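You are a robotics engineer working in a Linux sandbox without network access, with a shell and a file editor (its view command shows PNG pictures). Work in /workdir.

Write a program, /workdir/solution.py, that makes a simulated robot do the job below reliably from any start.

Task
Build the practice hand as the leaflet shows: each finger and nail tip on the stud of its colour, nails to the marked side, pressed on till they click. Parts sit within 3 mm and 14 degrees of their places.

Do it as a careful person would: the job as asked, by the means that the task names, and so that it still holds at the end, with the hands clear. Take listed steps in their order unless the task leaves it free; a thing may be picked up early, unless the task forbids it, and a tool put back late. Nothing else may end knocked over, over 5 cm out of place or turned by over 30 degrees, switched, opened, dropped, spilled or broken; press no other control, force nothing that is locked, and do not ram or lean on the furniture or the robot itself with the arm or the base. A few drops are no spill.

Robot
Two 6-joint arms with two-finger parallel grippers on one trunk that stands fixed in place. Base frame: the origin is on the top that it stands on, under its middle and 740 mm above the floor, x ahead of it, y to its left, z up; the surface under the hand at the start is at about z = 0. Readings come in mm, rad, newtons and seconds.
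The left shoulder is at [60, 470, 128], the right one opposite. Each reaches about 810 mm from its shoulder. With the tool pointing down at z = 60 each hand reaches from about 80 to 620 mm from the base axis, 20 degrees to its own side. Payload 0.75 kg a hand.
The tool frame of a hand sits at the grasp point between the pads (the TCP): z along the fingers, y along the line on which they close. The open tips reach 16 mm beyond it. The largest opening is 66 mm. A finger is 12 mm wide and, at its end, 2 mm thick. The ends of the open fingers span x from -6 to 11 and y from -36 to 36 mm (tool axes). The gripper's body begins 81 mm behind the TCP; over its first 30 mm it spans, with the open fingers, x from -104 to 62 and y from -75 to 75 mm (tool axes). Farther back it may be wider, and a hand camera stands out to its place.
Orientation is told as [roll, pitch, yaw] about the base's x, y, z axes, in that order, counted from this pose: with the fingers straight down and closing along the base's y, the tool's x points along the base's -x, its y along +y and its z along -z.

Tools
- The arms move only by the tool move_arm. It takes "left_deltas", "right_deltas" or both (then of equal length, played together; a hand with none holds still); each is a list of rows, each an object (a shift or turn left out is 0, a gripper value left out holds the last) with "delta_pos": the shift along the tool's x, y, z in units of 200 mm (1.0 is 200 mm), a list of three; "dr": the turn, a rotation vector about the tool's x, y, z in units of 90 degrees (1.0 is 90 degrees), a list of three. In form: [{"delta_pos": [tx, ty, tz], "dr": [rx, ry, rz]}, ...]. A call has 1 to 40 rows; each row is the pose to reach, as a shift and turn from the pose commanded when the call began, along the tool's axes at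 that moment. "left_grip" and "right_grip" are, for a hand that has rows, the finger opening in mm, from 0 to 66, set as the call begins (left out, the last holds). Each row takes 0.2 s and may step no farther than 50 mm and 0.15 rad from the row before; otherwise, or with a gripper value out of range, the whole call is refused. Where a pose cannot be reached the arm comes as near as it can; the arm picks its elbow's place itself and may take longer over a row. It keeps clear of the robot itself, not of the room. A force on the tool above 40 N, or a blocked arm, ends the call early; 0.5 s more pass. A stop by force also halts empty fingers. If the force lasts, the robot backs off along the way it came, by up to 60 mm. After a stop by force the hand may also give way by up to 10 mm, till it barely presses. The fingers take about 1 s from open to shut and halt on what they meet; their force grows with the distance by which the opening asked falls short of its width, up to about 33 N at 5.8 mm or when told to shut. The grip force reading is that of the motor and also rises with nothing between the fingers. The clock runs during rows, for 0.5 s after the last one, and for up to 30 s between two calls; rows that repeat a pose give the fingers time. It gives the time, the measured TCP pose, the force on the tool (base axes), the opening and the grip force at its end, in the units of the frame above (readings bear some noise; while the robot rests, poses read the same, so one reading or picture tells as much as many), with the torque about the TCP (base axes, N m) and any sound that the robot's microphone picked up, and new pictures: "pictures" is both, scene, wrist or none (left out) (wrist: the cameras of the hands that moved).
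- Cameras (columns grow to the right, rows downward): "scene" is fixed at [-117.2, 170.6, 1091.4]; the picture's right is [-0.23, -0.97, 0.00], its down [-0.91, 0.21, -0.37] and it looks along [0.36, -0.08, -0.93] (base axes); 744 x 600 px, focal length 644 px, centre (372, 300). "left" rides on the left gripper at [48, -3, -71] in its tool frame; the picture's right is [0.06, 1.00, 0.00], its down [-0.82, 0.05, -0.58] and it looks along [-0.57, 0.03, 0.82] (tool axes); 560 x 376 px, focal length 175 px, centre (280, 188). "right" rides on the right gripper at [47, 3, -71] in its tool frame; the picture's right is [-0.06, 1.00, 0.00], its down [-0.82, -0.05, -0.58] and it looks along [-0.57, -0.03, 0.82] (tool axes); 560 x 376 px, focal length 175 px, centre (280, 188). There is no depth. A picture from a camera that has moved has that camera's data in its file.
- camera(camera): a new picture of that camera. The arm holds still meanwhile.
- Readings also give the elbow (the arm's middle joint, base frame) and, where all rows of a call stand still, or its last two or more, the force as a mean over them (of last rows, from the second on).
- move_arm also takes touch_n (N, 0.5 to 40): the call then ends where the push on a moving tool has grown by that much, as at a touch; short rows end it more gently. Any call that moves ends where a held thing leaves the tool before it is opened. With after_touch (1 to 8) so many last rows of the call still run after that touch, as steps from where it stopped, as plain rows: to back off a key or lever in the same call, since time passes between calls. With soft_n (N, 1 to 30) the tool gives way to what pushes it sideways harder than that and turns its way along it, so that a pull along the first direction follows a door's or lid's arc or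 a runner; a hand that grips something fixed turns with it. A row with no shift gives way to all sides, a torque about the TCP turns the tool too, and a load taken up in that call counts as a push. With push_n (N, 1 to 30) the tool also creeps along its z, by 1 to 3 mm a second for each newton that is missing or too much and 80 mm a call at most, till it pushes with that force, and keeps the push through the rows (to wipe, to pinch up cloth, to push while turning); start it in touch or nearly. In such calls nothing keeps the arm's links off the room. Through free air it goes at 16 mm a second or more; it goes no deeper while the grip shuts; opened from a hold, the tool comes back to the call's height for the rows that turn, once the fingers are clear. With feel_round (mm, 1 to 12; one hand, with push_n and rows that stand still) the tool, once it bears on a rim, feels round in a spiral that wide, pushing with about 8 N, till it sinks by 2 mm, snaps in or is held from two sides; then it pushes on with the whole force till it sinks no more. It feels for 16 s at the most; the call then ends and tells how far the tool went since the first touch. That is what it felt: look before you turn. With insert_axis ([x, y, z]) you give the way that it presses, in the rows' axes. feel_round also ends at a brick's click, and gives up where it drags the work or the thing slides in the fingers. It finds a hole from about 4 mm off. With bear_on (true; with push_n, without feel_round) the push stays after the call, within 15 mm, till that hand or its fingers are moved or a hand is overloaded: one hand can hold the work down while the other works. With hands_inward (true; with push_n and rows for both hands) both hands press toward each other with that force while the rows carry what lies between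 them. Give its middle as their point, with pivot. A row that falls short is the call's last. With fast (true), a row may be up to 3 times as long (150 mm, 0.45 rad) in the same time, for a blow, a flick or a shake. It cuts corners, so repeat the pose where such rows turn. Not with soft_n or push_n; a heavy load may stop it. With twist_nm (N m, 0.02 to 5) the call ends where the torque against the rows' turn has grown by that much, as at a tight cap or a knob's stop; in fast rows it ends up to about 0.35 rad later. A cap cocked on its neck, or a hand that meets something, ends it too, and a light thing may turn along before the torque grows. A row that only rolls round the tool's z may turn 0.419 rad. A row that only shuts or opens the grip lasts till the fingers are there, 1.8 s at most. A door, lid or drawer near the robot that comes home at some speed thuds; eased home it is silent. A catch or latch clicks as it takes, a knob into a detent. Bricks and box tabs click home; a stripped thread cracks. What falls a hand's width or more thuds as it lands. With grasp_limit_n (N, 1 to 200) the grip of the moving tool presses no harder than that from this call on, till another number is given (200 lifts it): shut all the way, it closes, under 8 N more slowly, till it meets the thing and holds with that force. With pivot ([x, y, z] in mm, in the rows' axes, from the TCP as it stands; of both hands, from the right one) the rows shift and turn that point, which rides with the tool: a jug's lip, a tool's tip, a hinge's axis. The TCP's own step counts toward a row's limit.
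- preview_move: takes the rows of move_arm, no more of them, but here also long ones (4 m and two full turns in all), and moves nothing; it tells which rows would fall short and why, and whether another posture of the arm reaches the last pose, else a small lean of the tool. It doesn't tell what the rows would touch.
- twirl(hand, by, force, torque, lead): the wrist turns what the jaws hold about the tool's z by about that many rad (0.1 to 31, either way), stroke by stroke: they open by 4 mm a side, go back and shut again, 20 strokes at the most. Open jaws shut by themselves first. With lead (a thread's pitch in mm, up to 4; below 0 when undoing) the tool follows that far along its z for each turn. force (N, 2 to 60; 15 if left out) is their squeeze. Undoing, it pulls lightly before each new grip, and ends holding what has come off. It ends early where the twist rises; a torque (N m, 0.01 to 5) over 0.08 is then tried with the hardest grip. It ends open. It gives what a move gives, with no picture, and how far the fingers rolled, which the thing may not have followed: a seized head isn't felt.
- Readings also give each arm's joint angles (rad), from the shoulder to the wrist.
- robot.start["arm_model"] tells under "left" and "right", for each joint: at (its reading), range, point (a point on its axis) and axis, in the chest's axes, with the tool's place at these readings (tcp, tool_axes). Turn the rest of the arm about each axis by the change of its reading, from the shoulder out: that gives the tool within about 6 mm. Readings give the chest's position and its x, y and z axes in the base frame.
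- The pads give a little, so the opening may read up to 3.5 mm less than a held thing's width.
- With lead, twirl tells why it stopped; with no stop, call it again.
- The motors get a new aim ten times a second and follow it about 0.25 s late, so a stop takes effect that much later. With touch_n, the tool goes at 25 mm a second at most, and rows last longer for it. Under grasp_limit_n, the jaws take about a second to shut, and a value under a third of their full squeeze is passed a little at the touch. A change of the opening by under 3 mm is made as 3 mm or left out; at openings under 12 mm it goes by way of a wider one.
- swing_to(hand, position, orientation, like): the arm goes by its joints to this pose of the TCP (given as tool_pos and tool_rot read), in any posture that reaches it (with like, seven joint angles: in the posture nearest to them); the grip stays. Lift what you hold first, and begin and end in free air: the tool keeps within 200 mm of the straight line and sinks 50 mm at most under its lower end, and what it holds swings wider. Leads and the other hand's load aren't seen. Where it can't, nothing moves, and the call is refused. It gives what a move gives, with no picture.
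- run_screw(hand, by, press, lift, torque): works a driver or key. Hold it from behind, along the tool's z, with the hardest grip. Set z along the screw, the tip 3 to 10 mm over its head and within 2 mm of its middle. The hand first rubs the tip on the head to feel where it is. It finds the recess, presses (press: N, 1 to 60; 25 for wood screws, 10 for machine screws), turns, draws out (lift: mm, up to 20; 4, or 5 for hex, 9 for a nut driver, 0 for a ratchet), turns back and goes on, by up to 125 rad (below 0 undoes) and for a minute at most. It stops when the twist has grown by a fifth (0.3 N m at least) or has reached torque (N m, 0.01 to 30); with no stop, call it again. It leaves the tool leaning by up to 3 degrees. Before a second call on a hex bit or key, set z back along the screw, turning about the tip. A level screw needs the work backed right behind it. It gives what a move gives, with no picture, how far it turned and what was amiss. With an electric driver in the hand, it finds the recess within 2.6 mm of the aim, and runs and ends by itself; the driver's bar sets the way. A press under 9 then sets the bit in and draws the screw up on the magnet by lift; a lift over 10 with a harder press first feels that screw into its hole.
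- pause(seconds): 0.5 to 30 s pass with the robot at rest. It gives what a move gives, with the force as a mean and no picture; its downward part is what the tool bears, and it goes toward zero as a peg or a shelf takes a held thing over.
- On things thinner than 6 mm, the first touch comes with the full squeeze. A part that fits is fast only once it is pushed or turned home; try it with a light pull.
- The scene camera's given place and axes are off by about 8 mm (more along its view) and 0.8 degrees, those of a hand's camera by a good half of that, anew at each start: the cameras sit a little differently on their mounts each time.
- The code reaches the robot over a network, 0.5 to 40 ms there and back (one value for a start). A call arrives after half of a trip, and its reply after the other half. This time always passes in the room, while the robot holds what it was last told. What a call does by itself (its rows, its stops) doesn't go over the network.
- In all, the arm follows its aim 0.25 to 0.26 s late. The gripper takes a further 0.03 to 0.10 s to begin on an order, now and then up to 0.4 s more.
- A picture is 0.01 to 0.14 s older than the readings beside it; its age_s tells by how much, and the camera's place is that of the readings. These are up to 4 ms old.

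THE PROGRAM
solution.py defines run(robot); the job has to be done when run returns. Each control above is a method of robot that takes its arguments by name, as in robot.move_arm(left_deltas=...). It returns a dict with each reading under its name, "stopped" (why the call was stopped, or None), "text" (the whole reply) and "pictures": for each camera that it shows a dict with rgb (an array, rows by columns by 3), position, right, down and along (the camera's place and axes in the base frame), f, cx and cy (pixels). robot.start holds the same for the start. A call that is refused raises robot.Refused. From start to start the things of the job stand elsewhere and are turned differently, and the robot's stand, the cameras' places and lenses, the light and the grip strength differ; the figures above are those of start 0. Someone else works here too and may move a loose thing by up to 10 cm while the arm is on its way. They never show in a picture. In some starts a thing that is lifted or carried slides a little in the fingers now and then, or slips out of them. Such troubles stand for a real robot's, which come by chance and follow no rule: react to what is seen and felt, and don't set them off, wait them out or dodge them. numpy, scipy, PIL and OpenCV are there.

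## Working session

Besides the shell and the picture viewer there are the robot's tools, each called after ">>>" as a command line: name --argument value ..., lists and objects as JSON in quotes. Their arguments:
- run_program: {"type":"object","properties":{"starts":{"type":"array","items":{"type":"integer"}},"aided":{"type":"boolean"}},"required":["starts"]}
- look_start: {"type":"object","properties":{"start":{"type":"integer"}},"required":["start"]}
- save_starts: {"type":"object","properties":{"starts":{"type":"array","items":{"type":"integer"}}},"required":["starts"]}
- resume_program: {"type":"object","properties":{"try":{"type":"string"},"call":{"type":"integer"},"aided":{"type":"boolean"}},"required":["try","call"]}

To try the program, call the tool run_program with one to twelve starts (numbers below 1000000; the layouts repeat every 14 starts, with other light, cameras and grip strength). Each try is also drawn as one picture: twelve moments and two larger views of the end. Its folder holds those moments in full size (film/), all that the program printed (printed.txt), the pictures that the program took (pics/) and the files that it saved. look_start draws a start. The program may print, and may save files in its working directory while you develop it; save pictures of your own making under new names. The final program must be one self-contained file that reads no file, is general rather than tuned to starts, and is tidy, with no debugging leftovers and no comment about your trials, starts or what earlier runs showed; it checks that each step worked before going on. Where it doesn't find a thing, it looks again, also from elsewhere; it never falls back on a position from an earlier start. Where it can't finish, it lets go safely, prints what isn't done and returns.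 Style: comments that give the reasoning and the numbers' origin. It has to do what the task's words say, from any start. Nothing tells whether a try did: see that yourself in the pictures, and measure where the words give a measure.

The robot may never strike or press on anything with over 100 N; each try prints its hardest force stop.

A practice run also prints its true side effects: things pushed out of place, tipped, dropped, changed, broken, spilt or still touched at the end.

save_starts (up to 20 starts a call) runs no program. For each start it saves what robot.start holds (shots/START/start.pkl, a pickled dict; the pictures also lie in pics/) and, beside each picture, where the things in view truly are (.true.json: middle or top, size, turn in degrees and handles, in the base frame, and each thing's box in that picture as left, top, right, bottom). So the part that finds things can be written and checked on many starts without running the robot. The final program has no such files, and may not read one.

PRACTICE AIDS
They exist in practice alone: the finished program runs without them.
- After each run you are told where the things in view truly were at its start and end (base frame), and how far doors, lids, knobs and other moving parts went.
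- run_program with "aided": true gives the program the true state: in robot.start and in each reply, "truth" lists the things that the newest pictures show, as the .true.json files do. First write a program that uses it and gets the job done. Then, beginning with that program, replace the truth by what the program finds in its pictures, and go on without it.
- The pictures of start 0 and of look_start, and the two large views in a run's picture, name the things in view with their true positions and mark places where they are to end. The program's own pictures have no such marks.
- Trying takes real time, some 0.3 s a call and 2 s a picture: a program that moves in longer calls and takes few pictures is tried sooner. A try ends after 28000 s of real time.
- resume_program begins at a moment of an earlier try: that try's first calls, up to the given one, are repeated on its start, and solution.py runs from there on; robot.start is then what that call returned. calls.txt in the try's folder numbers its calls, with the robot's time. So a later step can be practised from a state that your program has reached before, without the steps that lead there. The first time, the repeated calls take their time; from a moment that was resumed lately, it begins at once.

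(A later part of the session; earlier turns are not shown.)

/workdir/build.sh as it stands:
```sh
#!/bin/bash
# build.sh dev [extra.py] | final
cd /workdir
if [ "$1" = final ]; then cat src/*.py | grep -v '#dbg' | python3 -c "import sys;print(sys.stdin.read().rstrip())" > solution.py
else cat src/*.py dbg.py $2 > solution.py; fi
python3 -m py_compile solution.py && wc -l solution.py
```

```bash
cd /workdir; cat src/i_building.py dbg.py mkres.py ed.py
```

```text
# --------------------------------------------------------------------------------------
# Building
# --------------------------------------------------------------------------------------

PRESS = 15.0  # N; the parts click home under it
ROUNDS = 6  # looks at a part before it is given up; one that lies in a corner takes four
# Angles between the tool and a lying part's axis (above 0: the camera ends up below).
# With the first kind, the gripper clears the table both before and after the part is raised.
RAISING_LEANS = (45, 52, 60, -38, -45)
LIFTING_LEANS = (75, 90, 105, 120, -60, -75, -90, -105, -120)


class Builder(Lookout):

    def build(self):
        self.survey()
        for part in self.scene.parts:
            if part.mounted or pkey(part) not in G.get('only', pkey(part)): continue  #dbg
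            if part.is_nail and not self.finger_for(part).mounted:
                continue
            for _ in range(ROUNDS):
                snapshot(self, 'inspect', part)  #dbg
                try:
                    self.inspect(part)
                    self.advance(part)
                except Setback as setback:
                    print(f"The {part.name}: {setback}.")
                    part.failures += 1
                    self.recover(part)
                if part.mounted:
                    break
        self.park()

    def finger_for(self, nail):
        return next(part for part in self.scene.parts if part.colour == nail.colour)

    def advance(self, part):
        """Takes a part one step on: out of a corner, onto its foot, or onto its stud."""
        planner = Planner(self.scene, part, self.arms.values())
        if part.upright() and (plan := planner.for_seat()):
            self.pick(plan, part)
            return self.mount(plan.arm, part)
        after = planner.for_seat(here=False)
        if after is None:
            raise Setback("its stud is out of reach")
        raising = planner.for_carrying() if part.upright() else planner.for_lying(RAISING_LEANS)
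        plans = [raising]
        if not part.upright() and (raising is None or raising.cost > 5):
            # To move it first takes one more round, which is worth it if it lies in a tight spot.
            plans += [plan._replace(cost=plan.cost + 3)
                      for plan in (planner.for_lying(LIFTING_LEANS), planner.for_ends()) if plan]
        if not any(plans):
            raise Setback("there is no way to take hold of it")
        say('costs', [plan and round(plan.cost, 1) for plan in plans])  #dbg
        plan = min(filter(None, plans), key=lambda plan: plan.cost)
        self.pick(plan, part)
        self.set_down(plan.arm, part, plan is raising, after if plan is raising else None)

    def go_down(self, plan, part):
        """Brings the open jaws down round a part, by a last look from just above it."""
        arm, rise = self.use(plan.arm.hand), headroom(part, part.upright())
        tell_plan(plan, part)  #dbg
        arm.travel(withdrawn(part.pose @ plan.grasp, rise), Room(self.scene), plan.opening)
        fit = self.scene.fit_level(part, arm.look())
        moved = np.linalg.norm(place(fit.pose, part.middle) - place(part.pose, part.middle))
        say('hover', round(fit.score, 2), place(fit.pose, part.middle) - place(part.pose, part.middle))  #dbg
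        if fit.score < FAINT or moved > 5:
            raise Setback("it is not where it was")
        part.pose = fit.pose
        tell_part(self, part, 'hover')  #dbg
        tool = part.pose @ plan.grasp
        arm.line(withdrawn(tool, rise - 10))
        arm.settle(withdrawn(tool, rise - 10))
        return arm, tool

    def pick(self, plan, part):
        TAG[0] = 'pick ' + pkey(part)  #dbg
        arm, tool = self.go_down(plan, part)
        arm.line(tool, step=8)
        say('down', place(arm.tool, PINCH) - place(tool, PINCH), arm.reply[arm.hand + '_force'])  #dbg
        if np.linalg.norm(place(arm.tool, PINCH) - place(tool, PINCH)) > 6:
            raise Setback("the jaws did not get down round it")
        arm.settle(tool)
        say('at grasp', place(arm.tool, PINCH) - place(tool, PINCH), arm.reply[arm.hand + '_force'])  #dbg
        # The pads give by about 2 mm. End to end, they may meet a nail tip's dome or its point.
        if endwise(plan.grasp):
            arm.grip(0, squeeze=10)
            least, most, middle = part.length - (18 if part.is_nail else 5), part.length + 2, part.middle
        else:
            arm.grip(0)
            least, most, middle = 2 * part.radius - 5.5, 2 * part.radius + 1, place(plan.grasp, PINCH)[2] * UP
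        say('width', arm.opening, least, most)  #dbg
        if not least < arm.opening < most:
            raise Setback(f"the jaws shut to {arm.opening:.0f} mm, not on it")
        # The jaws have set the part midway between them, and square to them.
        held = inverse(arm.tool) @ part.pose
        middle, square = place(held, middle), turn(np.cross(held[:3, 2], plan.grasp[2, :3]) * [1, 0, 1])
        rise, part.pose = headroom(part, part.upright()), None
        arm.hold(part, pose(middle * [1, 0, 1], square) @ pose(-middle) @ held)
        arm.line(withdrawn(arm.tool, max(rise, 40)))

    def look_in_hand(self, arm, part):
        """A picture that tells how the held part sits; the part is then blanked out of it."""
        view = arm.look()
        fit = fit_held(part, view, arm.held)
        tell_held(self, arm, part, fit)  #dbg
        if arm.opening < part.radius:
            raise Setback("it has slipped out")
        if fit.score > FAINT:
            arm.hold(part, fit.pose)
        hide(view, place(arm.held, part.shape.corners))
        return view

    def set_down(self, arm, part, upright, after=None):
        TAG[0] = 'set ' + pkey(part)  #dbg
        planner = Planner(self.scene, part)
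        target = planner.resting_place(arm, upright, after)
        if target is None:
            raise Setback("there is no place to set it down")
        say('target', target[:3, 3])  #dbg
        arm.travel(shifted(target @ inverse(arm.held), 30 * UP), Room(self.scene))
        if upright:
            self.look_in_hand(arm, part)
        tool = target @ inverse(arm.held)
        arm.line(shifted(tool, 5 * UP))
        arm.settle(shifted(tool, 5 * UP), arm.held[:3, 3])
        # The arm is soft: aimed a little too deep, it sets the part down with a few newtons.
        arm.line(shifted(tool, -1.5 * UP), step=3)
        say('down', place(arm.tool, arm.held[:3, 3]) - target[:3, 3], arm.reply[arm.hand + '_force'])  #dbg
        arm.release(arm.opening + 16)
        part.pose = target
        arm.line(withdrawn(arm.tool, headroom(part, upright)))

    def mount(self, arm, part):
        """Carries the held part to its stud and presses it on."""
        snapshot(self, 'mount', part)  #dbg
        for _ in range(2):
            self.sight_stand(arm, part)
            seat = self.scene.stand @ part.seat
            clicked = self.press(arm, part, seat)
            if clicked:
                break
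            arm.take_aim()
            arm.line(shifted(arm.tool, 25 * UP))
        else:
            raise Setback("it did not click home")
        arm.release(2 * part.radius + RELEASE_GAP)
        part.mounted = True
        arm.take_aim()
        arm.line(withdrawn(arm.tool, part.length + 10))
        tell_mounted(self, arm, part)  #dbg

    def sight_stand(self, arm, part):
        """Fits the stand anew, from either side of the row so that the held part hides little."""
        scene, views = self.scene, []
        for side in (30, -30):
            home = scene.stand @ part.seat @ inverse(arm.held)
            height, share = combinations(np.arange(35, 130, 10), (1, 0.6, 0.3))
            tools = shifted(np.array([home] * len(height)), np.outer(height, UP) + np.outer(side * share, home[:3, 1]))
            room = Room(scene)
            joints = arm.calibration.joints(tools)
            best, _ = cheapest(height / 30 + 4 * (1 - share) + strain(joints),
                               lambda i: room.arm_crowding(arm.calibration, joints[i], arm.opening, arm.load, 6))
            if best is not None:
                arm.travel(tools[best], room)
                views.append(self.look_in_hand(arm, part))
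        fit = scene.fit_stand(views, scene.stand) if views else Fit(None, 0.0, -1.0)
        tell_stand(self, fit)  #dbg
        if fit.score < FAINT:
            raise Setback("the stand is not where it was")
        scene.stand = fit.pose

    def press(self, arm, part, seat):
        """Sets the held part over its stud and feels it on. Returns whether it clicked."""
        home, foot = seat @ inverse(arm.held), arm.held[:3, 3]
        arm.line(shifted(home, (place(arm.tool, foot) - seat[:3, 3])[2] * UP))
        arm.settle(shifted(home, (place(arm.tool, foot) - seat[:3, 3])[2] * UP), foot, 1.5)
        above = shifted(home, (STUD_HEIGHT + 3) * UP)
        arm.line(above, step=8)
        arm.settle(above, foot, 0.6)
        tell_seat(self, arm, part, seat, 'above')  #dbg
        arm.send([arm.aim] * 3, push_n=PRESS, feel_round=4, insert_axis=(-arm.aim[2, :3]).tolist())
        tell_seat(self, arm, part, seat, 'pressed')  #dbg
        return arm.heard_click()

    def recover(self, part):
        """After a setback the hand backs away, and sets the part down if it still holds it."""
        TAG[0] = 'recover ' + pkey(part)  #dbg
        arm = self.arms[self.busy or "left"]
        for upright in (True, False):
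            try:
                arm.take_aim()
                if arm.held is None or arm.opening < part.radius:
                    arm.release(max(arm.opening, 2 * part.radius + 6))
                    return arm.line(withdrawn(arm.tool, 40))
                return self.set_down(arm, part, upright)
            except Setback as setback:
                print(f"While backing away: {setback}.")


def run(robot):
    Builder(robot).build()
import pickle, time as _time, base64, traceback
LOG=[]; T0=_time.time(); TAG=['']; SNAP={}; G={'base':0,'W':np.eye(4),'truth':{}}
np.set_printoptions(precision=1,suppress=True,linewidth=200)
def say(*a): print('#%d'%(len(LOG)+G['base']),*a)
SZ={(20,40):'Fr',(17,54):'Fy',(18,63):'Fg',(17,58):'Fb',(15,44):'Fp',(18,42):'Nr',(16,38):'Ny',(17,40):'Ng',(16,37):'Nb',(14,35):'Np'}
def tkey(t):
    if 'size' not in t: return None
    k=SZ.get((t['size'][0],t['size'][2]))
    if k: return k
    if 'board' in t['name']: return 'BL' if t['centre'][1]>0 else 'BR'
    if 'stand' in t['name']: return 'S'
    if t['name']=='practice hand leaflet': return 'L'
def pkey(p): return ('N' if p.is_nail else 'F')+p.colour[0]
def note_call(arm,options):
    r=arm.reply; h=arm.hand
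    o={k:v for k,v in r.items() if k not in('text',)}
    o.update(hand=h,tag=TAG[0],aim=arm.aim.copy(),known=arm.aim_known,lead=arm.lead.copy(),held=arm.held,options={k:v for k,v in options.items() if 'deltas' not in k},rows=len(options[h+'_deltas']))
    LOG.append(o)
    for t in r.get('truth') or []: G['truth'][tkey(t)]=t
    extra=[l for l in r['text'].split('\n') if not l.startswith(('left_','right_','chest','time')) and 'joints allow' not in l and l.strip() and 'picture' not in l]
    if extra: say('   >>',h,' | '.join(extra)[:330])
def vs_truth(p,T):
    t=G['truth'].get(pkey(p))
    if T is None: return 'NONE'+(' true %s'%t['centre'] if t else '')
    c=place(T,p.middle); tilt=np.degrees(np.arccos(np.clip(T[2,2],-1,1))); s='%s tilt %.0f'%(c.round(0),tilt)
    if t:
        s+=' ERR %s tilt %.0f'%(c-place(G['W'],t['centre']),tilt-t['tilt'])
        if t['tilt']<20: s+=' yaw %.0f'%(wrap(bearing(T[:3,0])-t['yaw']*DEG-bearing(G['W'][:3,0]))/DEG)
    return s
def tell_scene(job):
    sc=job.scene; T=G['truth']
    if 'BL' in T and 'BR' in T and 'Wset' not in G:
        a=np.array([T['BL']['centre'],T['BR']['centre']])*[1,1,0]; b=np.array([sc.boards[h][:3,3] for h in SIDE])
        R=turn((bearing(b[0]-b[1])-bearing(a[0]-a[1]))*UP); G['W']=pose(b.mean(0)-R@a.mean(0),R); G['Wset']=1
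    say('SURVEY t=%d'%(_time.time()-T0),'stand',stand_err(sc.stand))
    for p in sc.parts:
        if not p.mounted: say('  ',pkey(p),'%.2f'%getattr(p,'score',-1),vs_truth(p,p.pose))
def stand_err(S):
    t=G['truth'].get('S'); s='%s %.1f'%(S[:3,3],bearing(S[:3,0])/DEG)
    if t: D=inverse(G['W']@flat_pose(*t['centre'][:2],t['yaw']*DEG)@pose(7*X))@S; s+=' ERR %s %.1f'%(D[:3,3],bearing(D[:3,0])/DEG)
    return s
def tell_part(job,p,what): say(what,pkey(p),'%.2f'%getattr(p,'score',-1),vs_truth(p,p.pose))
def tell_plan(pl,p):
    g=pl.grasp; T=p.pose@g
    say('plan %s lean %.0f pinch %s open+%.0f roll %.0f'%(pl.arm.hand,np.degrees(np.arctan2(-g[2,0],-g[2,2])),place(g,PINCH),pl.opening-2*p.radius,np.degrees(np.arcsin(T[2,1]))))
def tell_held(job,arm,p,fit):
    D=inverse(arm.held)@fit.pose
    say('held %.2f w %.1f foot %s turn %s'%(fit.score,arm.opening,(fit.pose-arm.held)[:3,3],turn_vector(fit.pose[:3,:3]@arm.held[:3,:3].T)/DEG),vs_truth(p,arm.tool@fit.pose).split('ERR')[-1] if G['truth'] else '')
def tell_stand(job,fit):
    if fit.pose is not None: D=inverse(job.scene.stand)@fit.pose; say('stand %.2f moved %s %.1f'%(fit.score,D[:3,3],bearing(D[:3,0])/DEG),stand_err(fit.pose))
def tell_seat(job,arm,p,seat,what):
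    D=inverse(seat)@arm.tool@arm.held; t=G['truth'].get(pkey(p)); S=G['truth'].get('S'); s=''
    if t and S: s='TRUE %s tilt %d yaw %d'%(place(inverse(flat_pose(*S['centre'][:2],S['yaw']*DEG)@pose(7*X)@p.seat),t['centre'])-p.middle,t['tilt'],wrap((t['yaw']-S['yaw'])*DEG)/DEG)
    say(what,D[:3,3],turn_vector(D)/DEG,'F',np.array(arm.reply[arm.hand+'_force']),'t=%.0f'%arm.reply['time'],s)
def tell_mounted(job,arm,p):
    arm.look(); t=G['truth'].get(pkey(p)); S=G['truth'].get('S'); s=''
    if t and S: s='TRUE %s tilt %d yaw %d'%(place(inverse(flat_pose(*S['centre'][:2],S['yaw']*DEG)@pose(7*X)@p.seat),t['centre'])-p.middle,t['tilt'],wrap((t['yaw']-S['yaw'])*DEG)/DEG)
    say('MOUNTED',pkey(p),s,'real t=%d'%(_time.time()-T0))
def state_of(job):
    sc=job.scene
    return dict(arms={h:(a.calibration.given_mount,a.calibration.scaled,a.calibration.table_chroma,a.aim,a.aim_known,a.lead,a.held,a.load) for h,a in job.arms.items()},busy=job.busy,
        scene=(dict(sc.boards),sc.stand,sc.leaflet,[(p.pose,p.mounted) for p in sc.parts]),G=dict(G,truth=dict(G['truth'])))
def snapshot(job,what,part):
    n=len(LOG)+G['base']; SNAP[n]=dict(state_of(job),what=what,part=job.scene.parts.index(part)); TAG[0]=what+' '+pkey(part); say('==',TAG[0])
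def restore(job,st):
    for h,a in job.arms.items():
        m,x,t,a.aim,a.aim_known,a.lead,a.held,a.load=st['arms'][h]; a.calibration=Calibration(h,m); a.calibration.set(x); a.calibration.table_chroma=t
    job.busy=st['busy']; sc=job.scene; sc.boards,sc.stand,sc.leaflet,P=st['scene']; G.update(st['G'])
    for p,(T,m) in zip(sc.parts,P): p.pose,p.mounted=T,m
def save_log(job):
    c={h:(a.calibration.given_mount,a.calibration.scaled,a.calibration.table_chroma) for h,a in job.arms.items()}
    pickle.dump((LOG,c,job.scene.boards),open('log.pkl','wb')); pickle.dump((SNAP,G['base']),open('snap.pkl','wb'))
def dev_run(robot,state=None,base=0,only=None,first=None):
    if state:
        for h in SIDE: robot.start['pictures'].setdefault(h,dict(position=[0,0,0],right=[1,0,0],down=[0,1,0],along=[0,0,1]))
    job=Builder(robot)
    for t in robot.start.get('truth') or []: G['truth'][tkey(t)]=t
    try:
        if state:
            st=pickle.loads(base64.b64decode(state)); restore(job,st); G['base']=base; real=job.survey
            def skip(): job.survey=real
            job.survey=skip; part=job.scene.parts[st['part']]
            if first: return first(job,part)
            if st['what']=='mount':
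                try: job.mount(job.arms[job.busy],part)
                except Setback as e: print(e); job.recover(part)
        if only is not None: G['only']=only
        job.build()
    except BaseException: traceback.print_exc(); print(traceback.format_exc()[-1500:])
    finally: save_log(job)
def run(robot): dev_run(robot)
# mkres.py RUN CALL [only keys] [extra.py] : dev build that resumes from the snapshot at that call
import sys,pickle,base64,os
run,n=sys.argv[1],int(sys.argv[2]); S,_=pickle.load(open(f'runs/{run}/snap.pkl','rb'))
only=sys.argv[3] if len(sys.argv)>3 and sys.argv[3]!='-' else None; extra=open(sys.argv[4]).read() if len(sys.argv)>4 else 'first=None\n'
open('/tmp/res.py','w').write(extra+'def run(robot): dev_run(robot,%r,%d,%r,first)\n'%(base64.b64encode(pickle.dumps(S[n])),n,only))
os.system('./build.sh dev /tmp/res.py')
def edit(f,*pairs):
    s=open('/workdir/src/'+f).read()
    for a,b in pairs:
        if isinstance(a,tuple): i=s.index(a[0]); j=s.index(a[1],i) if a[1] else len(s); s=s[:i]+b+s[j:]
        else:
            assert a in s,(f,a); s=s.replace(a,b)
    open('/workdir/src/'+f,'w').write(s)
```

```bash
cd /workdir; ps aux --sort=-%cpu | head -5; cat t_plan.py; ls /tmp/*.txt; python3 - <<'E'
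s=open('dbg.py').read()
s=s.replace("except BaseException: traceback.print_exc(); print(traceback.format_exc()[-1500:])","except BaseException: print(traceback.format_exc()[-900:])")
open('dbg.py','w').write(s)
E
./build.sh dev
```

```text
USER       PID %CPU %MEM    VSZ   RSS TTY      STAT START   TIME COMMAND
agent     4057 50.0  0.1   7112  4176 ?        R    13:08   0:00 ps aux --sort=-%cpu
root         1  0.7  0.3  67212 13352 ?        S<Ll 10:03   1:23 /process_api --firecracker-init --addr 0.0.0.0:2024 --max-ws-buffer-size 32768 --block-local-connections --log-vsock-port 5002 --control-vsock-port 5001 --listen-vsock-port 2024 --tcp-readiness-only --auth-required
from t_find import *
class A:
    def __init__(s,c): s.calibration=c; s.hand=c.hand; s.tool=pose((200,250*SIDE[c.hand],100))
def desc(p,pl):
    g=pl.grasp; lean=np.degrees(np.arctan2(-g[2,0],-g[2,2])); T=p.pose@g
    return '%s lean%.0f h%.0f o%.0f roll%.0f'%(pl.arm.hand[0],lean,place(g,PINCH)[2],pl.opening-2*p.radius,np.degrees(np.arcsin(T[2,1])))
for s in map(int,sys.argv[1:]):
    sc,cal,V=scene_of(s); arms=[A(c) for c in cal.values()]
    for p,T in zip(sc.parts,pickle.load(open(f'cache_parts{s}.pkl','rb'))): p.pose=T
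    out=[];t=time.time()
    for p in sc.parts:
        k=('N' if p.is_nail else 'F')+p.colour[0]
        if p.pose is not None:
            P=Planner(sc,p,arms); after=P.for_seat(False); o=k+('' if after else ' NOSEAT')
            if p.upright():
                pl=P.for_seat()
                if pl: o+=' D'
                else:
                    pl=P.for_carrying(); o+=' carry '+(desc(p,pl) if pl else 'NONE')
                    if pl and after: pl.arm.held=inverse(pl.grasp); pl.arm.opening=16; o+=' '+str(P.resting_place(pl.arm,True,after) is not None)
            else:
                for name,pl in (('up',P.for_lying(RAISING_LEANS)),('lay',P.for_lying(LIFTING_LEANS)),('end',P.for_ends())):
                    if pl:
                        pl.arm.held=inverse(pl.grasp); pl.arm.opening=p.length-2 if name=='end' else 2*p.radius-2
                        R=P.resting_place(pl.arm,name=='up',after if name=='up' else None)
                        o+=' %s %.1f %s%s'%(name,pl.cost,pl.arm.hand[0],'' if R is not None else ' NOPLACE')
                        if name=='up' and pl.cost<5: break
            out.append(o)
        p.pose=None; p.mounted=True
    print(s,round(time.time()-t),'; '.join(out))
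/tmp/a.txt
/tmp/b.txt
1907 solution.py
```

>>> run_program --starts '[12]' --aided true

```text
start 12: the program ran to its end; ended at 2636 s after 1326 calls; force stops 2, the hardest at 56 N; side effects: none; picture: runs/018_start12/film.png
truly, at the start (base frame, mm): practice hand stand middle [209.0, 11.0, 57.0], turned -178.0 degrees; practice thumb middle [120.0, 213.0, 35.0], turned -90.0 degrees; nail tip middle [206.0, -245.0, 36.0], turned -99.0 degrees; yellow banded finger middle [219.0, 347.0, 8.0], turned -88.0 degrees; nail tip middle [65.0, -215.0, 34.0], turned -69.0 degrees; green banded finger middle [245.0, 293.0, 47.0], turned -110.0 degrees; nail tip middle [224.0, -314.0, 9.0], turned -59.0 degrees; blue banded finger middle [147.0, 150.0, 8.0], turned -92.0 degrees; nail tip middle [214.0, -156.0, 34.0], turned -144.0 degrees; purple banded finger middle [205.0, 213.0, 37.0], turned 86.0 degrees; nail tip middle [60.0, -154.0, 6.0], turned 117.0 degrees; towel middle [420.0, 779.0, 20.0], its own corners [[343.0, 677.0, 22.0], [397.0, 792.0, 2.0], [340.0, 905.0, 8.0], [535.0, 748.0, 3.0]], 36% lying open; practice hand parts board middle [154.0, -223.0, 10.0], turned -69.0 degrees; practice hand leaflet middle [490.0, 115.0, 133.0], turned -82.0 degrees; practice hand parts board middle [165.0, 253.0, 10.0], turned -90.0 degrees
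truly, at the end (base frame, mm): practice hand stand middle [250.0, 37.0, 57.0], turned 136.0 degrees; practice thumb middle [271.0, 141.0, 10.0], turned 9.0 degrees; nail tip middle [206.0, -246.0, 36.0], turned -98.0 degrees; yellow banded finger middle [269.0, 18.0, 131.0], turned 130.0 degrees; nail tip middle [269.0, 18.0, 167.0], turned 135.0 degrees; green banded finger middle [253.0, 34.0, 136.0], turned 134.0 degrees; blue banded finger middle [236.0, 50.0, 133.0], turned 138.0 degrees; nail tip middle [302.0, -157.0, 19.0], turned -118.0 degrees; purple banded finger middle [220.0, 66.0, 126.0], turned 136.0 degrees; nail tip middle [213.0, -124.0, 38.0], turned -74.0 degrees; practice hand parts board middle [165.0, 252.0, 10.0], turned -90.0 degrees; practice hand parts board middle [154.0, -224.0, 10.0], turned -68.0 degrees; practice hand leaflet middle [490.0, 115.0, 133.0], turned -82.0 degrees
2] [0.6, 1.4, 2.0]
#1297    >> right stops so far: 2, the hardest at 56 N
#1298    >> right stops so far: 2, the hardest at 56 N
#1298 == inspect Np
#1299    >> right stops so far: 2, the hardest at 56 N
#1300    >> right stops so far: 2, the hardest at 56 N
#1301    >> right stops so far: 2, the hardest at 56 N
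#1302    >> right stops so far: 2, the hardest at 56 N
#1303    >> right stops so far: 2, the hardest at 56 N
#1303 inspect Np 0.83 [ 212. -126.   37.] tilt 0 ERR [ 0.5 -2.  -0.6] tilt 0 yaw -4
#1303 plan right lean -12 pinch [ 0.  0. 11.] open+14 roll 0
#1304    >> right stops so far: 2, the hardest at 56 N
#1305    >> right stops so far: 2, the hardest at 56 N
#1305 hover 0.55 [0.6 0.6 0. ]
#1305 hover Np 0.83 [ 213. -126.   37.] tilt 0 ERR [ 1.  -1.4 -0.6] tilt 0 yaw -4
#1306    >> right stops so far: 2, the hardest at 56 N
#1307    >> right stops so far: 2, the hardest at 56 N
#1308    >> right stops so far: 2, the hardest at 56 N
#1309    >> right stops so far: 2, the hardest at 56 N
#1309 down [1.1 2.1 3.4] [1.1, 0.4, 2.5]
#1310    >> right stops so far: 2, the hardest at 56 N
#1310 at grasp [-0.3 -0.1 -0.1] [0.6, 1.5, 2.4]
#1311    >> right stops so far: 2, the hardest at 56 N
#1311 width 13.5 8.5 15
#1312    >> right stops so far: 2, the hardest at 56 N
#1312 == mount Np
#1313    >> right stops so far: 2, the hardest at 56 N
#1314    >> right stops so far: 2, the hardest at 56 N
#1314 held 0.78 w 13.5 foot [-0.2 -0.1 -0.3] turn [ 0.7  3.4 -3.5]  [ 0.6 -2.1  0. ] tilt 3 yaw -0
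#1314 stand -0.27 moved [-3.4  1.8  0.2] 10.1 [246.6  35.8   1.7] 152.2 ERR [-0.5  5.   1.7] 17.3
The purple nail tip: the stand is not where it was.
#1314 target [ 214. -128.   20.]
#1315    >> right stops so far: 2, the hardest at 56 N
#1316    >> right stops so far: 2, the hardest at 56 N
#1317    >> right stops so far: 2, the hardest at 56 N
#1317 held 0.57 w 13.5 foot [-0.3  0.1 -0.1] turn [-0.2 -0.   1.4]  [-0.   1.1 -1. ] tilt -4 yaw 1
#1318    >> right stops so far: 2, the hardest at 56 N
#1319    >> right stops so far: 2, the hardest at 56 N
#1320    >> right stops so far: 2, the hardest at 56 N
#1321    >> right stops so far: 2, the hardest at 56 N
#1322    >> right stops so far: 2, the hardest at 56 N
#1323    >> right stops so far: 2, the hardest at 56 N
#1323 down [1.9 2.  0.8] [1.3, 1.0, 1.6]
#1324    >> right stops so far: 2, the hardest at 56 N
#1325    >> right stops so far: 2, the hardest at 56 N
#1326    >> right stops so far: 2, the hardest at 56 N
```

```bash
cd /workdir; sed -i "s/and 'picture' not in l\]/and 'picture' not in l and 'stops so far' not in l]/" dbg.py; grep -v 'stops so far: [12], the hardest at [0-9]* N$' runs/018_start12/printed.txt | cut -c1-230 | head -210
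```

```text
#54 SURVEY t=175 stand [205.7   8.9  -0.6] -178.7 ERR [ 0.5  0.5 -0.6] 0.4
#54    Fr 0.81 [127. 215.  35.] tilt 0 ERR [-0.8  2.   0.1] tilt 0 yaw 136
#54    Fy 0.69 [229. 345.   8.] tilt 90 ERR [-0.8  0.1  0.2] tilt 1
#54    Fg 0.64 [254. 293.  47.] tilt 0 ERR [-0.5  2.2 -0.3] tilt 0 yaw 111
#54    Fb 0.92 [154. 151.   8.] tilt 90 ERR [-0.1  1.4  0.2] tilt 0
#54    Fp 0.77 [213. 213.  37.] tilt 0 ERR [0.4 1.6 0. ] tilt 0 yaw -40
#54    Nr 0.65 [ 206. -247.   36.] tilt 0 ERR [ 0.4 -0.8 -0. ] tilt 0 yaw 16
#54    Ny 0.69 [  65. -215.   34.] tilt 0 ERR [-0.1 -0.8 -0. ] tilt 0 yaw 1
#54    Ng 0.70 [ 222. -317.    9.] tilt 86 ERR [-0.5 -1.1  0.3] tilt 0
#54    Nb 0.70 [ 215. -160.   34.] tilt 0 ERR [-0.2 -2.1 -0.5] tilt 0 yaw -6
#54    Np 0.71 [  61. -156.    6.] tilt 96 ERR [-0.1 -3.8  0.1] tilt -3
#54 == inspect Fr
#59 inspect Fr 0.92 [127. 215.  35.] tilt 0 ERR [-0.5  1.6 -0. ] tilt 0 yaw 136
#59 creases 90 1.05 19
#59 creased Fr 0.92 [127. 215.  35.] tilt 0 ERR [-0.5  1.6 -0. ] tilt 0 yaw -89
#59 plan left lean -0 pinch [ 0.  0. 13.] open+14 roll 0
#62 hover 0.93 [ 1.1 -0.2  0. ]
#62 hover Fr 0.92 [129. 214.  35.] tilt 0 ERR [ 0.6  1.3 -0. ] tilt 0 yaw -89
#66 down [-0.  -1.3  0.1] [-0.5, -1.4, 2.3]
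#70 at grasp [-1.7 -0.8  0.8] [-0.6, -1.3, 1.1]
#71 width 18.3 14.5 21
#72 == mount Fr
#74 held 0.89 w 18.3 foot [-1.3 -0.2  0.1] turn [ 0.  -2.7 -0. ]  [ 0.6  1.4 -0.3] tilt 2 yaw -89
#76 held 0.93 w 18.3 foot [-0.1 -0.2  0.3] turn [ 0.  -0.1 -0. ]  [ 0.   1.1 -0.4] tilt -3 yaw -89
#76 stand 0.95 moved [ 0.1 -1.7  0.8] 0.1 [205.6  10.6   0.2] -178.6 ERR [ 0.6 -1.2  0.2] 0.5
#82 above [ 0.3  0.2 12.3] [ 0.1 -0.2 -0.2] F [ 3.3 -5.8 -0.5] t=187 TRUE [ 1.  0. 13.] tilt 3 yaw 89
#83    >> left the left tool went since the first touch: [2.2, -0.8, -2.2]
#83 pressed [-3.1  2.2  7.7] [2.9 1.9 1.8] F [11.7 -9.6  6.9] t=204 TRUE [ 3.  -0.9  9. ] tilt 6 yaw 93
#87 held 0.82 w 18.3 foot [-2.3 -0.   0.3] turn [ 0.  -5.7 -0. ]  [ 1.4  1.2 -1.8] tilt 1 yaw -86
#89 held 0.86 w 18.3 foot [-0.2  0.   0.3] turn [ 0.  -0.1 -0. ]  [ 1.   1.4 -2.1] tilt -0 yaw -67
#89 stand 0.94 moved [-3.5 -2.3  0.3] -3.3 [209.1  13.    0.5] 178.2 ERR [ 1.3 -1.   0.5] 2.2
#95 above [-0.7  0.1 12.4] [-0.   0.2 -0. ] F [ 1.8 -1.9 -2.8] t=217 TRUE [ 1. -2. 15.] tilt 1 yaw 69
#96    >> left the left tool went since the first touch: [-0.8, 1.0, -1.5]
#96 pressed [-2.   1.4  4.8] [3.  2.5 2.1] F [ 6.8 -0.5 14.6] t=235 TRUE [4.4 0.7 9. ] tilt 10 yaw 86
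The red finger: it did not click home.
#98 target [250. 124.   0.]
#100 held 0.80 w 18.0 foot [-2.1 -0.  -0.1] turn [ 0.  -6.2 -0. ]  [ 1.5  3.1 -3.4] tilt -2 yaw -72
#106 down [ 1.4  0.  -0.8] [0.8, -1.0, 2.1]
#108 == inspect Fr
#113 inspect Fr 0.81 [249. 123.  20.] tilt 0 ERR [0.9 2.  0.4] tilt 0 yaw 47
#113 creases 122 1.22 53
#115 creases 104 1.5 17
#115 creased Fr 0.81 [249. 123.  20.] tilt 0 ERR [0.9 2.  0.4] tilt 0 yaw -119
#115 plan left lean 6 pinch [ 0.  0. 13.] open+14 roll 0
#118 hover 0.73 [-1.1 -1.1  0. ]
#118 hover Fr 0.81 [248. 122.  20.] tilt 0 ERR [-0.2  1.   0.4] tilt 0 yaw -119
#123 down [ 1.1 -1.   1.5] [0.1, -1.0, 1.7]
#124 at grasp [ 0.6 -0.5  0.2] [0.5, -0.1, 1.7]
#125 width 18.3 14.5 21
#126 == mount Fr
#128 held 0.85 w 18.3 foot [1.1 0.2 0.6] turn [-0.  1. -0.]  [-0.7  1.2 -0.3] tilt 1 yaw -99
#130 held 0.86 w 18.3 foot [ 0.3  0.2 -0.1] turn [-0.  1. -0.]  [-0.7  1.8 -0.4] tilt 0 yaw -99
#130 stand 0.89 moved [-1.5  2.4 -0.6] 1.1 [210.5  10.5  -0.1] 179.2 ERR [ 0.8 14.1 -0.1] 13.3
#140 above [-0.2  0.6 12.6] [ 0.3  0.1 -0. ] F [ 4.9 -9.5  0.3] t=298 TRUE [ 1.5  0.1 13. ] tilt 2 yaw 112
#141    >> left the left tool went since the first touch: [3.2, -2.8, -2.4]
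#141 pressed [-4.1  3.6  7.7] [2.9 1.6 0.6] F [ 9.  -9.8  9.1] t=315 TRUE [3.8 0.4 9. ] tilt 8 yaw 126
#145 held 0.91 w 18.0 foot [ 0.6  0.2 -0.6] turn [-0.   4.4 -0. ]  [-1.   1.  -0.5] tilt -2 yaw -104
#147 held 0.96 w 18.0 foot [ 0.5  0.1 -0.4] turn [-0.   1.8 -0. ]  [-1.1  1.  -0.5] tilt -1 yaw -104
#147 stand 0.90 moved [-3.7  6.7 -0.2] 2.3 [214.1   3.8  -0.3] -178.5 ERR [-2.9 27.2 -0.3] 24.6
#157 above [-1.5  0.8 14.2] [0.2 0.2 0. ] F [ 0.4 -1.3  2.1] t=331 TRUE [ 0.7  0.2 14. ] tilt 1 yaw 127
#158    >> left the left tool went since the first touch: [1.2, -0.7, -0.8]
#158 pressed [-2.7 -0.3  7.8] [0.7 0.8 1.6] F [ 9.9 -0.6 10.3] t=348 TRUE [2.9 0.9 8. ] tilt 7 yaw 148
The red finger: it did not click home.
#160 target [250. 124.   0.]
#162 held 0.95 w 18.0 foot [ 0.9 -0.  -0.7] turn [-0.   4.9 -0. ]  [0.9 0.7 0.5] tilt -1 yaw -105
#165 down [ 0.7 -0.5  0.3] [0.1, 0.1, 3.5]
#167 == inspect Fr
#171    >> left stops so far: 1, the hardest at 54 N | stopped in row 10 (left hand): the force on the tool passed its limit at 54 N (the readings are from after the stop); the commanded pose is now the measured one
The red finger: the left arm stopped in row 10 (left hand): the force on the tool passed its limit at 54 N (the readings are from after the stop); the commanded pose is now the measured one.
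#174 == inspect Fr
#179 inspect Fr 0.83 [250. 123.  20.] tilt 0 ERR [-0.3  0.5  0.3] tilt 0 yaw 15
#179 creases 94 1.22 43
#181 creases 102 2.07 8
#181 creased Fr 0.83 [250. 123.  20.] tilt 0 ERR [-0.3  0.5  0.3] tilt 0 yaw -153
#181 plan left lean -0 pinch [ 0.  0. 13.] open+14 roll 0
#183 hover 0.7 [-0.6 -0.2  0. ]
#183 hover Fr 0.83 [249. 123.  20.] tilt 0 ERR [-0.9  0.2  0.3] tilt 0 yaw -153
#189 down [ 0.6 -0.7  2.8] [1.4, 1.6, 4.4]
#193 at grasp [ 0.2  2.2 -3.1] [1.5, 2.7, -4.0]
#194 width 18.3 14.5 21
#195 == mount Fr
#197 held 0.60 w 18.3 foot [0.4 0.4 0.8] turn [-0.  -0.1  0. ]  [-0.9  1.2 -0.5] tilt -1 yaw -153
#199 held 0.61 w 18.3 foot [-0.   0.3 -0. ] turn [ 0.   0.3 -0. ]  [-0.5  0.3 -0.7] tilt -0 yaw -152
#199 stand 0.87 moved [-5.1  8.3  0.2] 2.9 [219.4  -4.4  -0.1] -175.6 ERR [-13.2  43.   -0.1] 40.5
#209 above [ 0.5 -0.9 12.2] [-0.3 -0.   0.2] F [-4.   7.3 -1.6] t=421 TRUE [ 3.  -0.2 13. ] tilt 0 yaw -167
#210 pressed [-4.8  1.6  6.9] [ 0.2  1.  -0.4] F [ 3.   1.1 14.2] t=438 TRUE [-0.8 -1.9  8. ] tilt 6 yaw -164
#214 held 0.67 w 18.3 foot [-1.6  0.3  0.6] turn [ 0.  -5.1  0. ]  [-1.8  0.4 -1.9] tilt -2 yaw -150
#216 held 0.67 w 18.3 foot [-0.4  0.3 -0.3] turn [-0.  -1.2  0. ]  [-1.4  0.4 -1.5] tilt -1 yaw -151
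#216 stand 0.87 moved [-1.2  3.5  0.3] 1.2 [220.8  -7.8   0.3] -174.4 ERR [-17.7  48.6   0.3] 46.7
#226 above [-1.4  0.2 12.3] [ 0.1 -0.1 -0.1] F [ 3.  -1.7  4.2] t=454 TRUE [ 0.7 -0.6 14. ] tilt 2 yaw -163
#227 pressed [-3.6  7.3  7.3] [-0.8 -0.6  1.1] F [-3.6 12.  10. ] t=472 TRUE [-6.2 -0.3 10. ] tilt 4 yaw -154
The red finger: it did not click home.
#229 target [250. 124.   0.]
#231 held 0.73 w 18.0 foot [-1.7  0.2  0.2] turn [-0.  -3.9  0. ]  [-1.   0.2 -2.7] tilt 1 yaw -149
#233    >> left stops so far: 2, the hardest at 56 N | stopped in row 1 (left hand): the force on the tool passed its limit at 56 N (the readings are from after the stop); the commanded pose is now the measured one
While backing away: the left arm stopped in row 1 (left hand): the force on the tool passed its limit at 56 N (the readings are from after the stop); the commanded pose is now the measured one.
While backing away: there is no place to set it down.
#234 == inspect Fr
#288 SURVEY t=845 stand [242.9  39.1  -0.6] 136.9 ERR [ 0.1  0.9 -0.6] 1.0
#288    Fr 0.54 [259. 129.  20.] tilt 0 ERR [-0.6  0.7  0.1] tilt 0 yaw 123
#288    Fy 0.67 [229. 345.   8.] tilt 90 ERR [-0.4 -0.1  0.2] tilt 1
#288    Fg 0.67 [254. 293.  47.] tilt 0 ERR [-0.2  1.9 -0.4] tilt 0 yaw 111
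#288    Fb 0.93 [154. 151.   8.] tilt 90 ERR [-0.2  1.4  0.2] tilt 0
#288    Fp 0.76 [213. 213.  37.] tilt 0 ERR [0.4 1.6 0.1] tilt 0 yaw -40
#288    Nr 0.84 [ 206. -247.   36.] tilt 0 ERR [ 0.3 -0.7 -0. ] tilt 0 yaw 9
#288    Ny 0.68 [  65. -215.   34.] tilt 0 ERR [ 0.1 -1.  -0. ] tilt 0 yaw -1
#288    Ng 0.74 [ 222. -317.    9.] tilt 86 ERR [-0.3 -1.1  0.3] tilt 0
#288    Nb 0.68 [ 215. -160.   34.] tilt 0 ERR [-0.3 -2.3 -0.5] tilt 0 yaw -7
#288    Np 0.72 [  61. -157.    6.] tilt 96 ERR [-0.1 -4.   0.1] tilt -3
The red finger: the left arm finds no clear way.
#288 target [88. 88.  0.]
#290 held -0.92 w 66.0 foot [-3.9  0.1  1.5] turn [-0.  -7.4  0. ]  [-170.4  -39.8   28.2] tilt 7 yaw 108
#296 down [-0.3 -0.4 -0.3] [0.3, -0.5, 1.9]
#298 == inspect Fr
#303 inspect Fr 0.54 NONE true [253.0, 131.0, 20.0]
The red finger: it is not where it was.
#305 == inspect Fy
#310 inspect Fy 0.86 [229. 346.   8.] tilt 90 ERR [-1.   0.9  0.2] tilt 1
#310 costs [None, np.float64(6.2)]
#310 plan left lean -90 pinch [ 2.5 -1.3 27. ] open+49 roll -0
#313 hover 0.91 [ 0.6 -0.8  0. ]
#313 hover Fy 0.86 [229. 345.   8.] tilt 90 ERR [-0.4  0.2  0.2] tilt 1
#319 down [0.5 0.7 0.6] [-1.3, 6.1, 11.6]
#323 at grasp [0.6 0.7 0.6] [-9.2, 13.4, 21.3]
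#324 width 53.7 49 56
#325 target [358.  313.    7.8]
#331 down [ 0.3 -0.3 -0. ] [-0.1, -1.3, 4.5]
#333 == inspect Fy
#338 inspect Fy 0.76 [358. 340.   8.] tilt 90 ERR [0.2 2.  0.2] tilt 0
#338 costs [np.float64(1.0)]
#338 plan left lean 52 pinch [-0.2  0.  24.3] open+14 roll -0
#341 hover 0.92 [-0.1  1.9  0. ]
#341 hover Fy 0.76 [357. 342.   8.] tilt 90 ERR [0.1 4.  0.2] tilt 0
#343 down [ 0.2 -0.1  0.1] [1.2, 0.1, 2.1]
#343 at grasp [ 0.2 -0.1  0.1] [1.2, 0.1, 2.1]
#344 width 15.6 11.5 18.0
#345 target [376. 340.   0.]
#348 held 0.76 w 15.6 foot [0.6 0.2 1.2] turn [ 0.  -0.5  0. ]  [2.4 2.2 1.3] tilt -1 yaw -134
#354 down [1.9 1.  0.6] [-1.0, -0.2, 8.4]
#356 == inspect Fy
#361 inspect Fy 0.61 [377. 341.  27.] tilt 0 ERR [1.6 1.7 0. ] tilt 0 yaw -134
#361 creases -90 0.24 60
#363 creases -72 0.42 39
#365 creases -34 0.41 77
#368 creases -30 1.28 36
#370 creased Fy 0.61 [377. 341.  27.] tilt 0 ERR [1.6 1.7 0. ] tilt 0 yaw 1
#370 plan left lean -12 pinch [ 0.  0. 13.] open+14 roll 0
#372 hover 0.52 [-1.1  1.9  0. ]
#372 hover Fy 0.61 [376. 343.  27.] tilt 0 ERR [0.5 3.5 0. ] tilt 0 yaw 1
#378 down [-0.7 -1.1  0.8] [0.5, 0.5, 1.6]
#380 at grasp [-0.2 -0.4 -0.5] [-4.2, -0.1, -0.1]
#381 width 15.6 11.5 18.0
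#382 == mount Fy
#386 held 0.88 w 15.6 foot [-0.7  0.1 -0.6] turn [ 0.  -1.9 -0. ]  [-0.8  2.   0.1] tilt 1 yaw -0
#388 held 0.91 w 15.6 foot [ 0.  -0.  -0.3] turn [ 0.  -1.2 -0. ]  [-0.5  2.   2.6] tilt -1 yaw 2
#388 stand 0.89 moved [ 2.7  0.4 -0.9] -0.4 [240.7  40.7  -1.5] 136.5 ERR [ 2.8  1.4 -1.5] 0.6
#395 above [-0.2  0.1 13.1] [0.  0.1 0.2] F [-1.7  4.6 -0.4] t=838 TRUE [0.7 1.7 9. ] tilt 3 yaw 0
#396    >> left the left tool went since the first touch: [-0.1, 1.6, -10.1] | heard: snap | stops so far: 2, the hardest at 56 N | stopped in row 3 (left hand): it sank and bears again, or is held from two sides; the commanded po
#396 pressed [-0.6 -1.   3.4] [0.1 2.6 0.1] F [ 0.  0. -1.] t=844 TRUE [ 1.3 -0.5  0. ] tilt 0 yaw -4
#400 MOUNTED Fy TRUE [ 1.3 -0.5  0. ] tilt 0 yaw -4 real t=1110
#400 == inspect Fg
#404 inspect Fg 0.89 [255. 291.  47.] tilt 0 ERR [-0.3  2.2 -0.1] tilt 0 yaw 156
#404 creases 162 0.33 53
#406 creases 156 0.7 6
#406 creased Fg 0.89 [255. 291.  47.] tilt 0 ERR [-0.3  2.2 -0.1] tilt 0 yaw -3
#406 plan left lean -0 pinch [ 0.  0. 13.] open+14 roll 0
#408 hover 0.72 [0.1 0.8 0. ]
#408 hover Fg 0.89 [255. 292.  47.] tilt 0 ERR [-0.1  3.1 -0.1] tilt 0 yaw -3
#410 down [-0.1 -1.   0.6] [0.7, -0.6, 1.1]
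#412 at grasp [-0.3  0.3 -0.5] [2.6, -3.8, -0.8]
#413 width 16.5 12.5 19
#414 == mount Fg
#416 held 0.92 w 16.2 foot [ 1.1 -0.2  1.5] turn [-0.  -0.7 -0. ]  [-0.6  1.7  1. ] tilt 1 yaw -11
#418 held 0.71 w 16.2 foot [-0.2 -0.2  1.4] turn [0.  0.5 0. ]  [ 0.2  1.2 -1. ] tilt -0 yaw -11
#418 stand 0.96 moved [-2.1 -1.5  0.6] -0.5 [243.2  40.3  -0.9] 136.0 ERR [ 1.5 -0.8 -0.9] 0.0
#421 above [-0.2 -0.  13.1] [-0.1  0.1 -0.3] F [-1.   1.4 -2.9] t=891 TRUE [ 0.5  0.1 12.5] tilt 0 yaw 11
#422    >> left the left tool went since the first touch: [-2.2, 3.4, -9.0] | stops so far: 2, the hardest at 56 N | stopped in row 3 (left hand): it sank and bears again, or is held from two sides; the commanded pose is now the m
#422 pressed [-0.2  0.2  1.4] [ 1.2  3.5 -0.1] F [-0.4  0.   2.6] t=900 TRUE [ 1.2 -0.6  1.5] tilt 2 yaw 11
#426 held 0.93 w 15.9 foot [ 0.6 -0.1 -0.2] turn [-0.   2.6  0. ]  [ 0.1  1.1 -0.3] tilt 0 yaw -12
#428 held 0.90 w 15.9 foot [-0.1 -0.1  0.5] turn [0.  0.4 0. ]  [-0.2  1.2 -1.1] tilt 0 yaw -12
#428 stand 0.93 moved [-0.1 -1.3  0.9] 1.3 [244.1  41.2  -0. ] 137.2 ERR [ 1.4 -0.8 -0. ] 0.3
#435 above [ 0.2  1.1 12. ] [ 0.2 -0.1 -0. ] F [ 1.5 -1.7 -2.3] t=913 TRUE [ 1.3  0.9 12.5] tilt 1 yaw 11
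#436    >> left the left tool went since the first touch: [-2.3, 4.4, -5.2] | stops so far: 2, the hardest at 56 N | stopped in row 3 (left hand): it sank and bears again, or is held from two sides; the commanded pose is now the m
#436 pressed [2.3 0.2 4.2] [ 0.6  1.6 -0.7] F [-1.5  2.6 -4.4] t=931 TRUE [ 5.4 -0.7  4.5] tilt 9 yaw 11
The green finger: it did not click home.
#438 target [250. 124.   0.]
#440 held 0.92 w 15.9 foot [-2.1  0.1 -0.7] turn [-0.  -6.4 -0. ]  [0.3 1.7 0. ] tilt -1 yaw -12
#446 down [ 0.5 -1.2  1.5] [1.0, -0.6, 5.6]
#448 == inspect Fg
#452 inspect Fg 0.89 [252. 127.  32.] tilt 0 ERR [0.4 0.8 0. ] tilt 0 yaw -15
#452 creases -2 1.11 10
#452 creased Fg 0.89 [252. 127.  32.] tilt 0 ERR [0.4 0.8 0. ] tilt 0 yaw -2
#452 plan left lean -6 pinch [ 0.   0.  14.5] open+14 roll 0
#456 hover 0.64 [-0.7  2.   0. ]
#456 hover Fg 0.89 [251. 129.  32.] tilt 0 ERR [-0.3  2.8  0. ] tilt 0 yaw -2
#459 down [ 0.3 -1.   1.9] [-0.6, -0.1, 3.9]
#463 at grasp [-0.5  1.  -0.5] [1.3, -2.0, -1.7]
#464 width 16.2 12.5 19
#465 == mount Fg
#469 held 0.82 w 16.2 foot [ 1.2 -0.1  1.3] turn [ 0.   1.4 -0. ]  [-0.4  2.1 -0.3] tilt 2 yaw -20
#471 held 0.81 w 16.2 foot [-0.1 -0.   0.6] turn [ 0.   0.3 -0. ]  [-0.6  1.9 -1. ] tilt -2 yaw -19
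#471 stand 0.77 moved [2.5 1.  0.6] 3.5 [241.6  42.1   0.6] 140.8 ERR [2.5 1.5 0.6] 2.9
#476 above [ 0.2  0.  13. ] [-0.  -0.   0.1] F [ 0.5 -0.2  1.9] t=999 TRUE [ 1.4  2.4 14.5] tilt 2 yaw 22
#477 pressed [-3.4 -2.2  5.9] [-0.2  2.7  2.4] F [12.7 -8.   9.9] t=1017 TRUE [-2.3  0.5  8.5] tilt 6 yaw 20
#481 held 0.90 w 15.9 foot [-1.4  0.   0.2] turn [-0.  -4.9  0. ]  [-1.3  2.3 -2.4] tilt -3 yaw -14
#483 held 0.88 w 15.9 foot [-0.1  0.   0.1] turn [-0.  -0.1  0. ]  [-0.2  2.  -1.9] tilt -3 yaw -14
#483 stand 0.75 moved [-0.2  0.8  0.3] 1.6 [241.2  41.3   0.9] 142.4 ERR [2.3 2.2 0.9] 3.5
#489 above [-0.7  0.6 13.2] [-0.1  0.2 -0.1] F [ 2.2 -6.4  0.4] t=1032 TRUE [ 0.   2.5 16.5] tilt 3 yaw 18
#490 pressed [-3.2 -2.5  5.4] [ 0.9  2.2 -0.4] F [  3.8 -10.7   7.4] t=1050 TRUE [-0.2 -0.3  8.5] tilt 1 yaw 17
The green finger: it did not click home.
```

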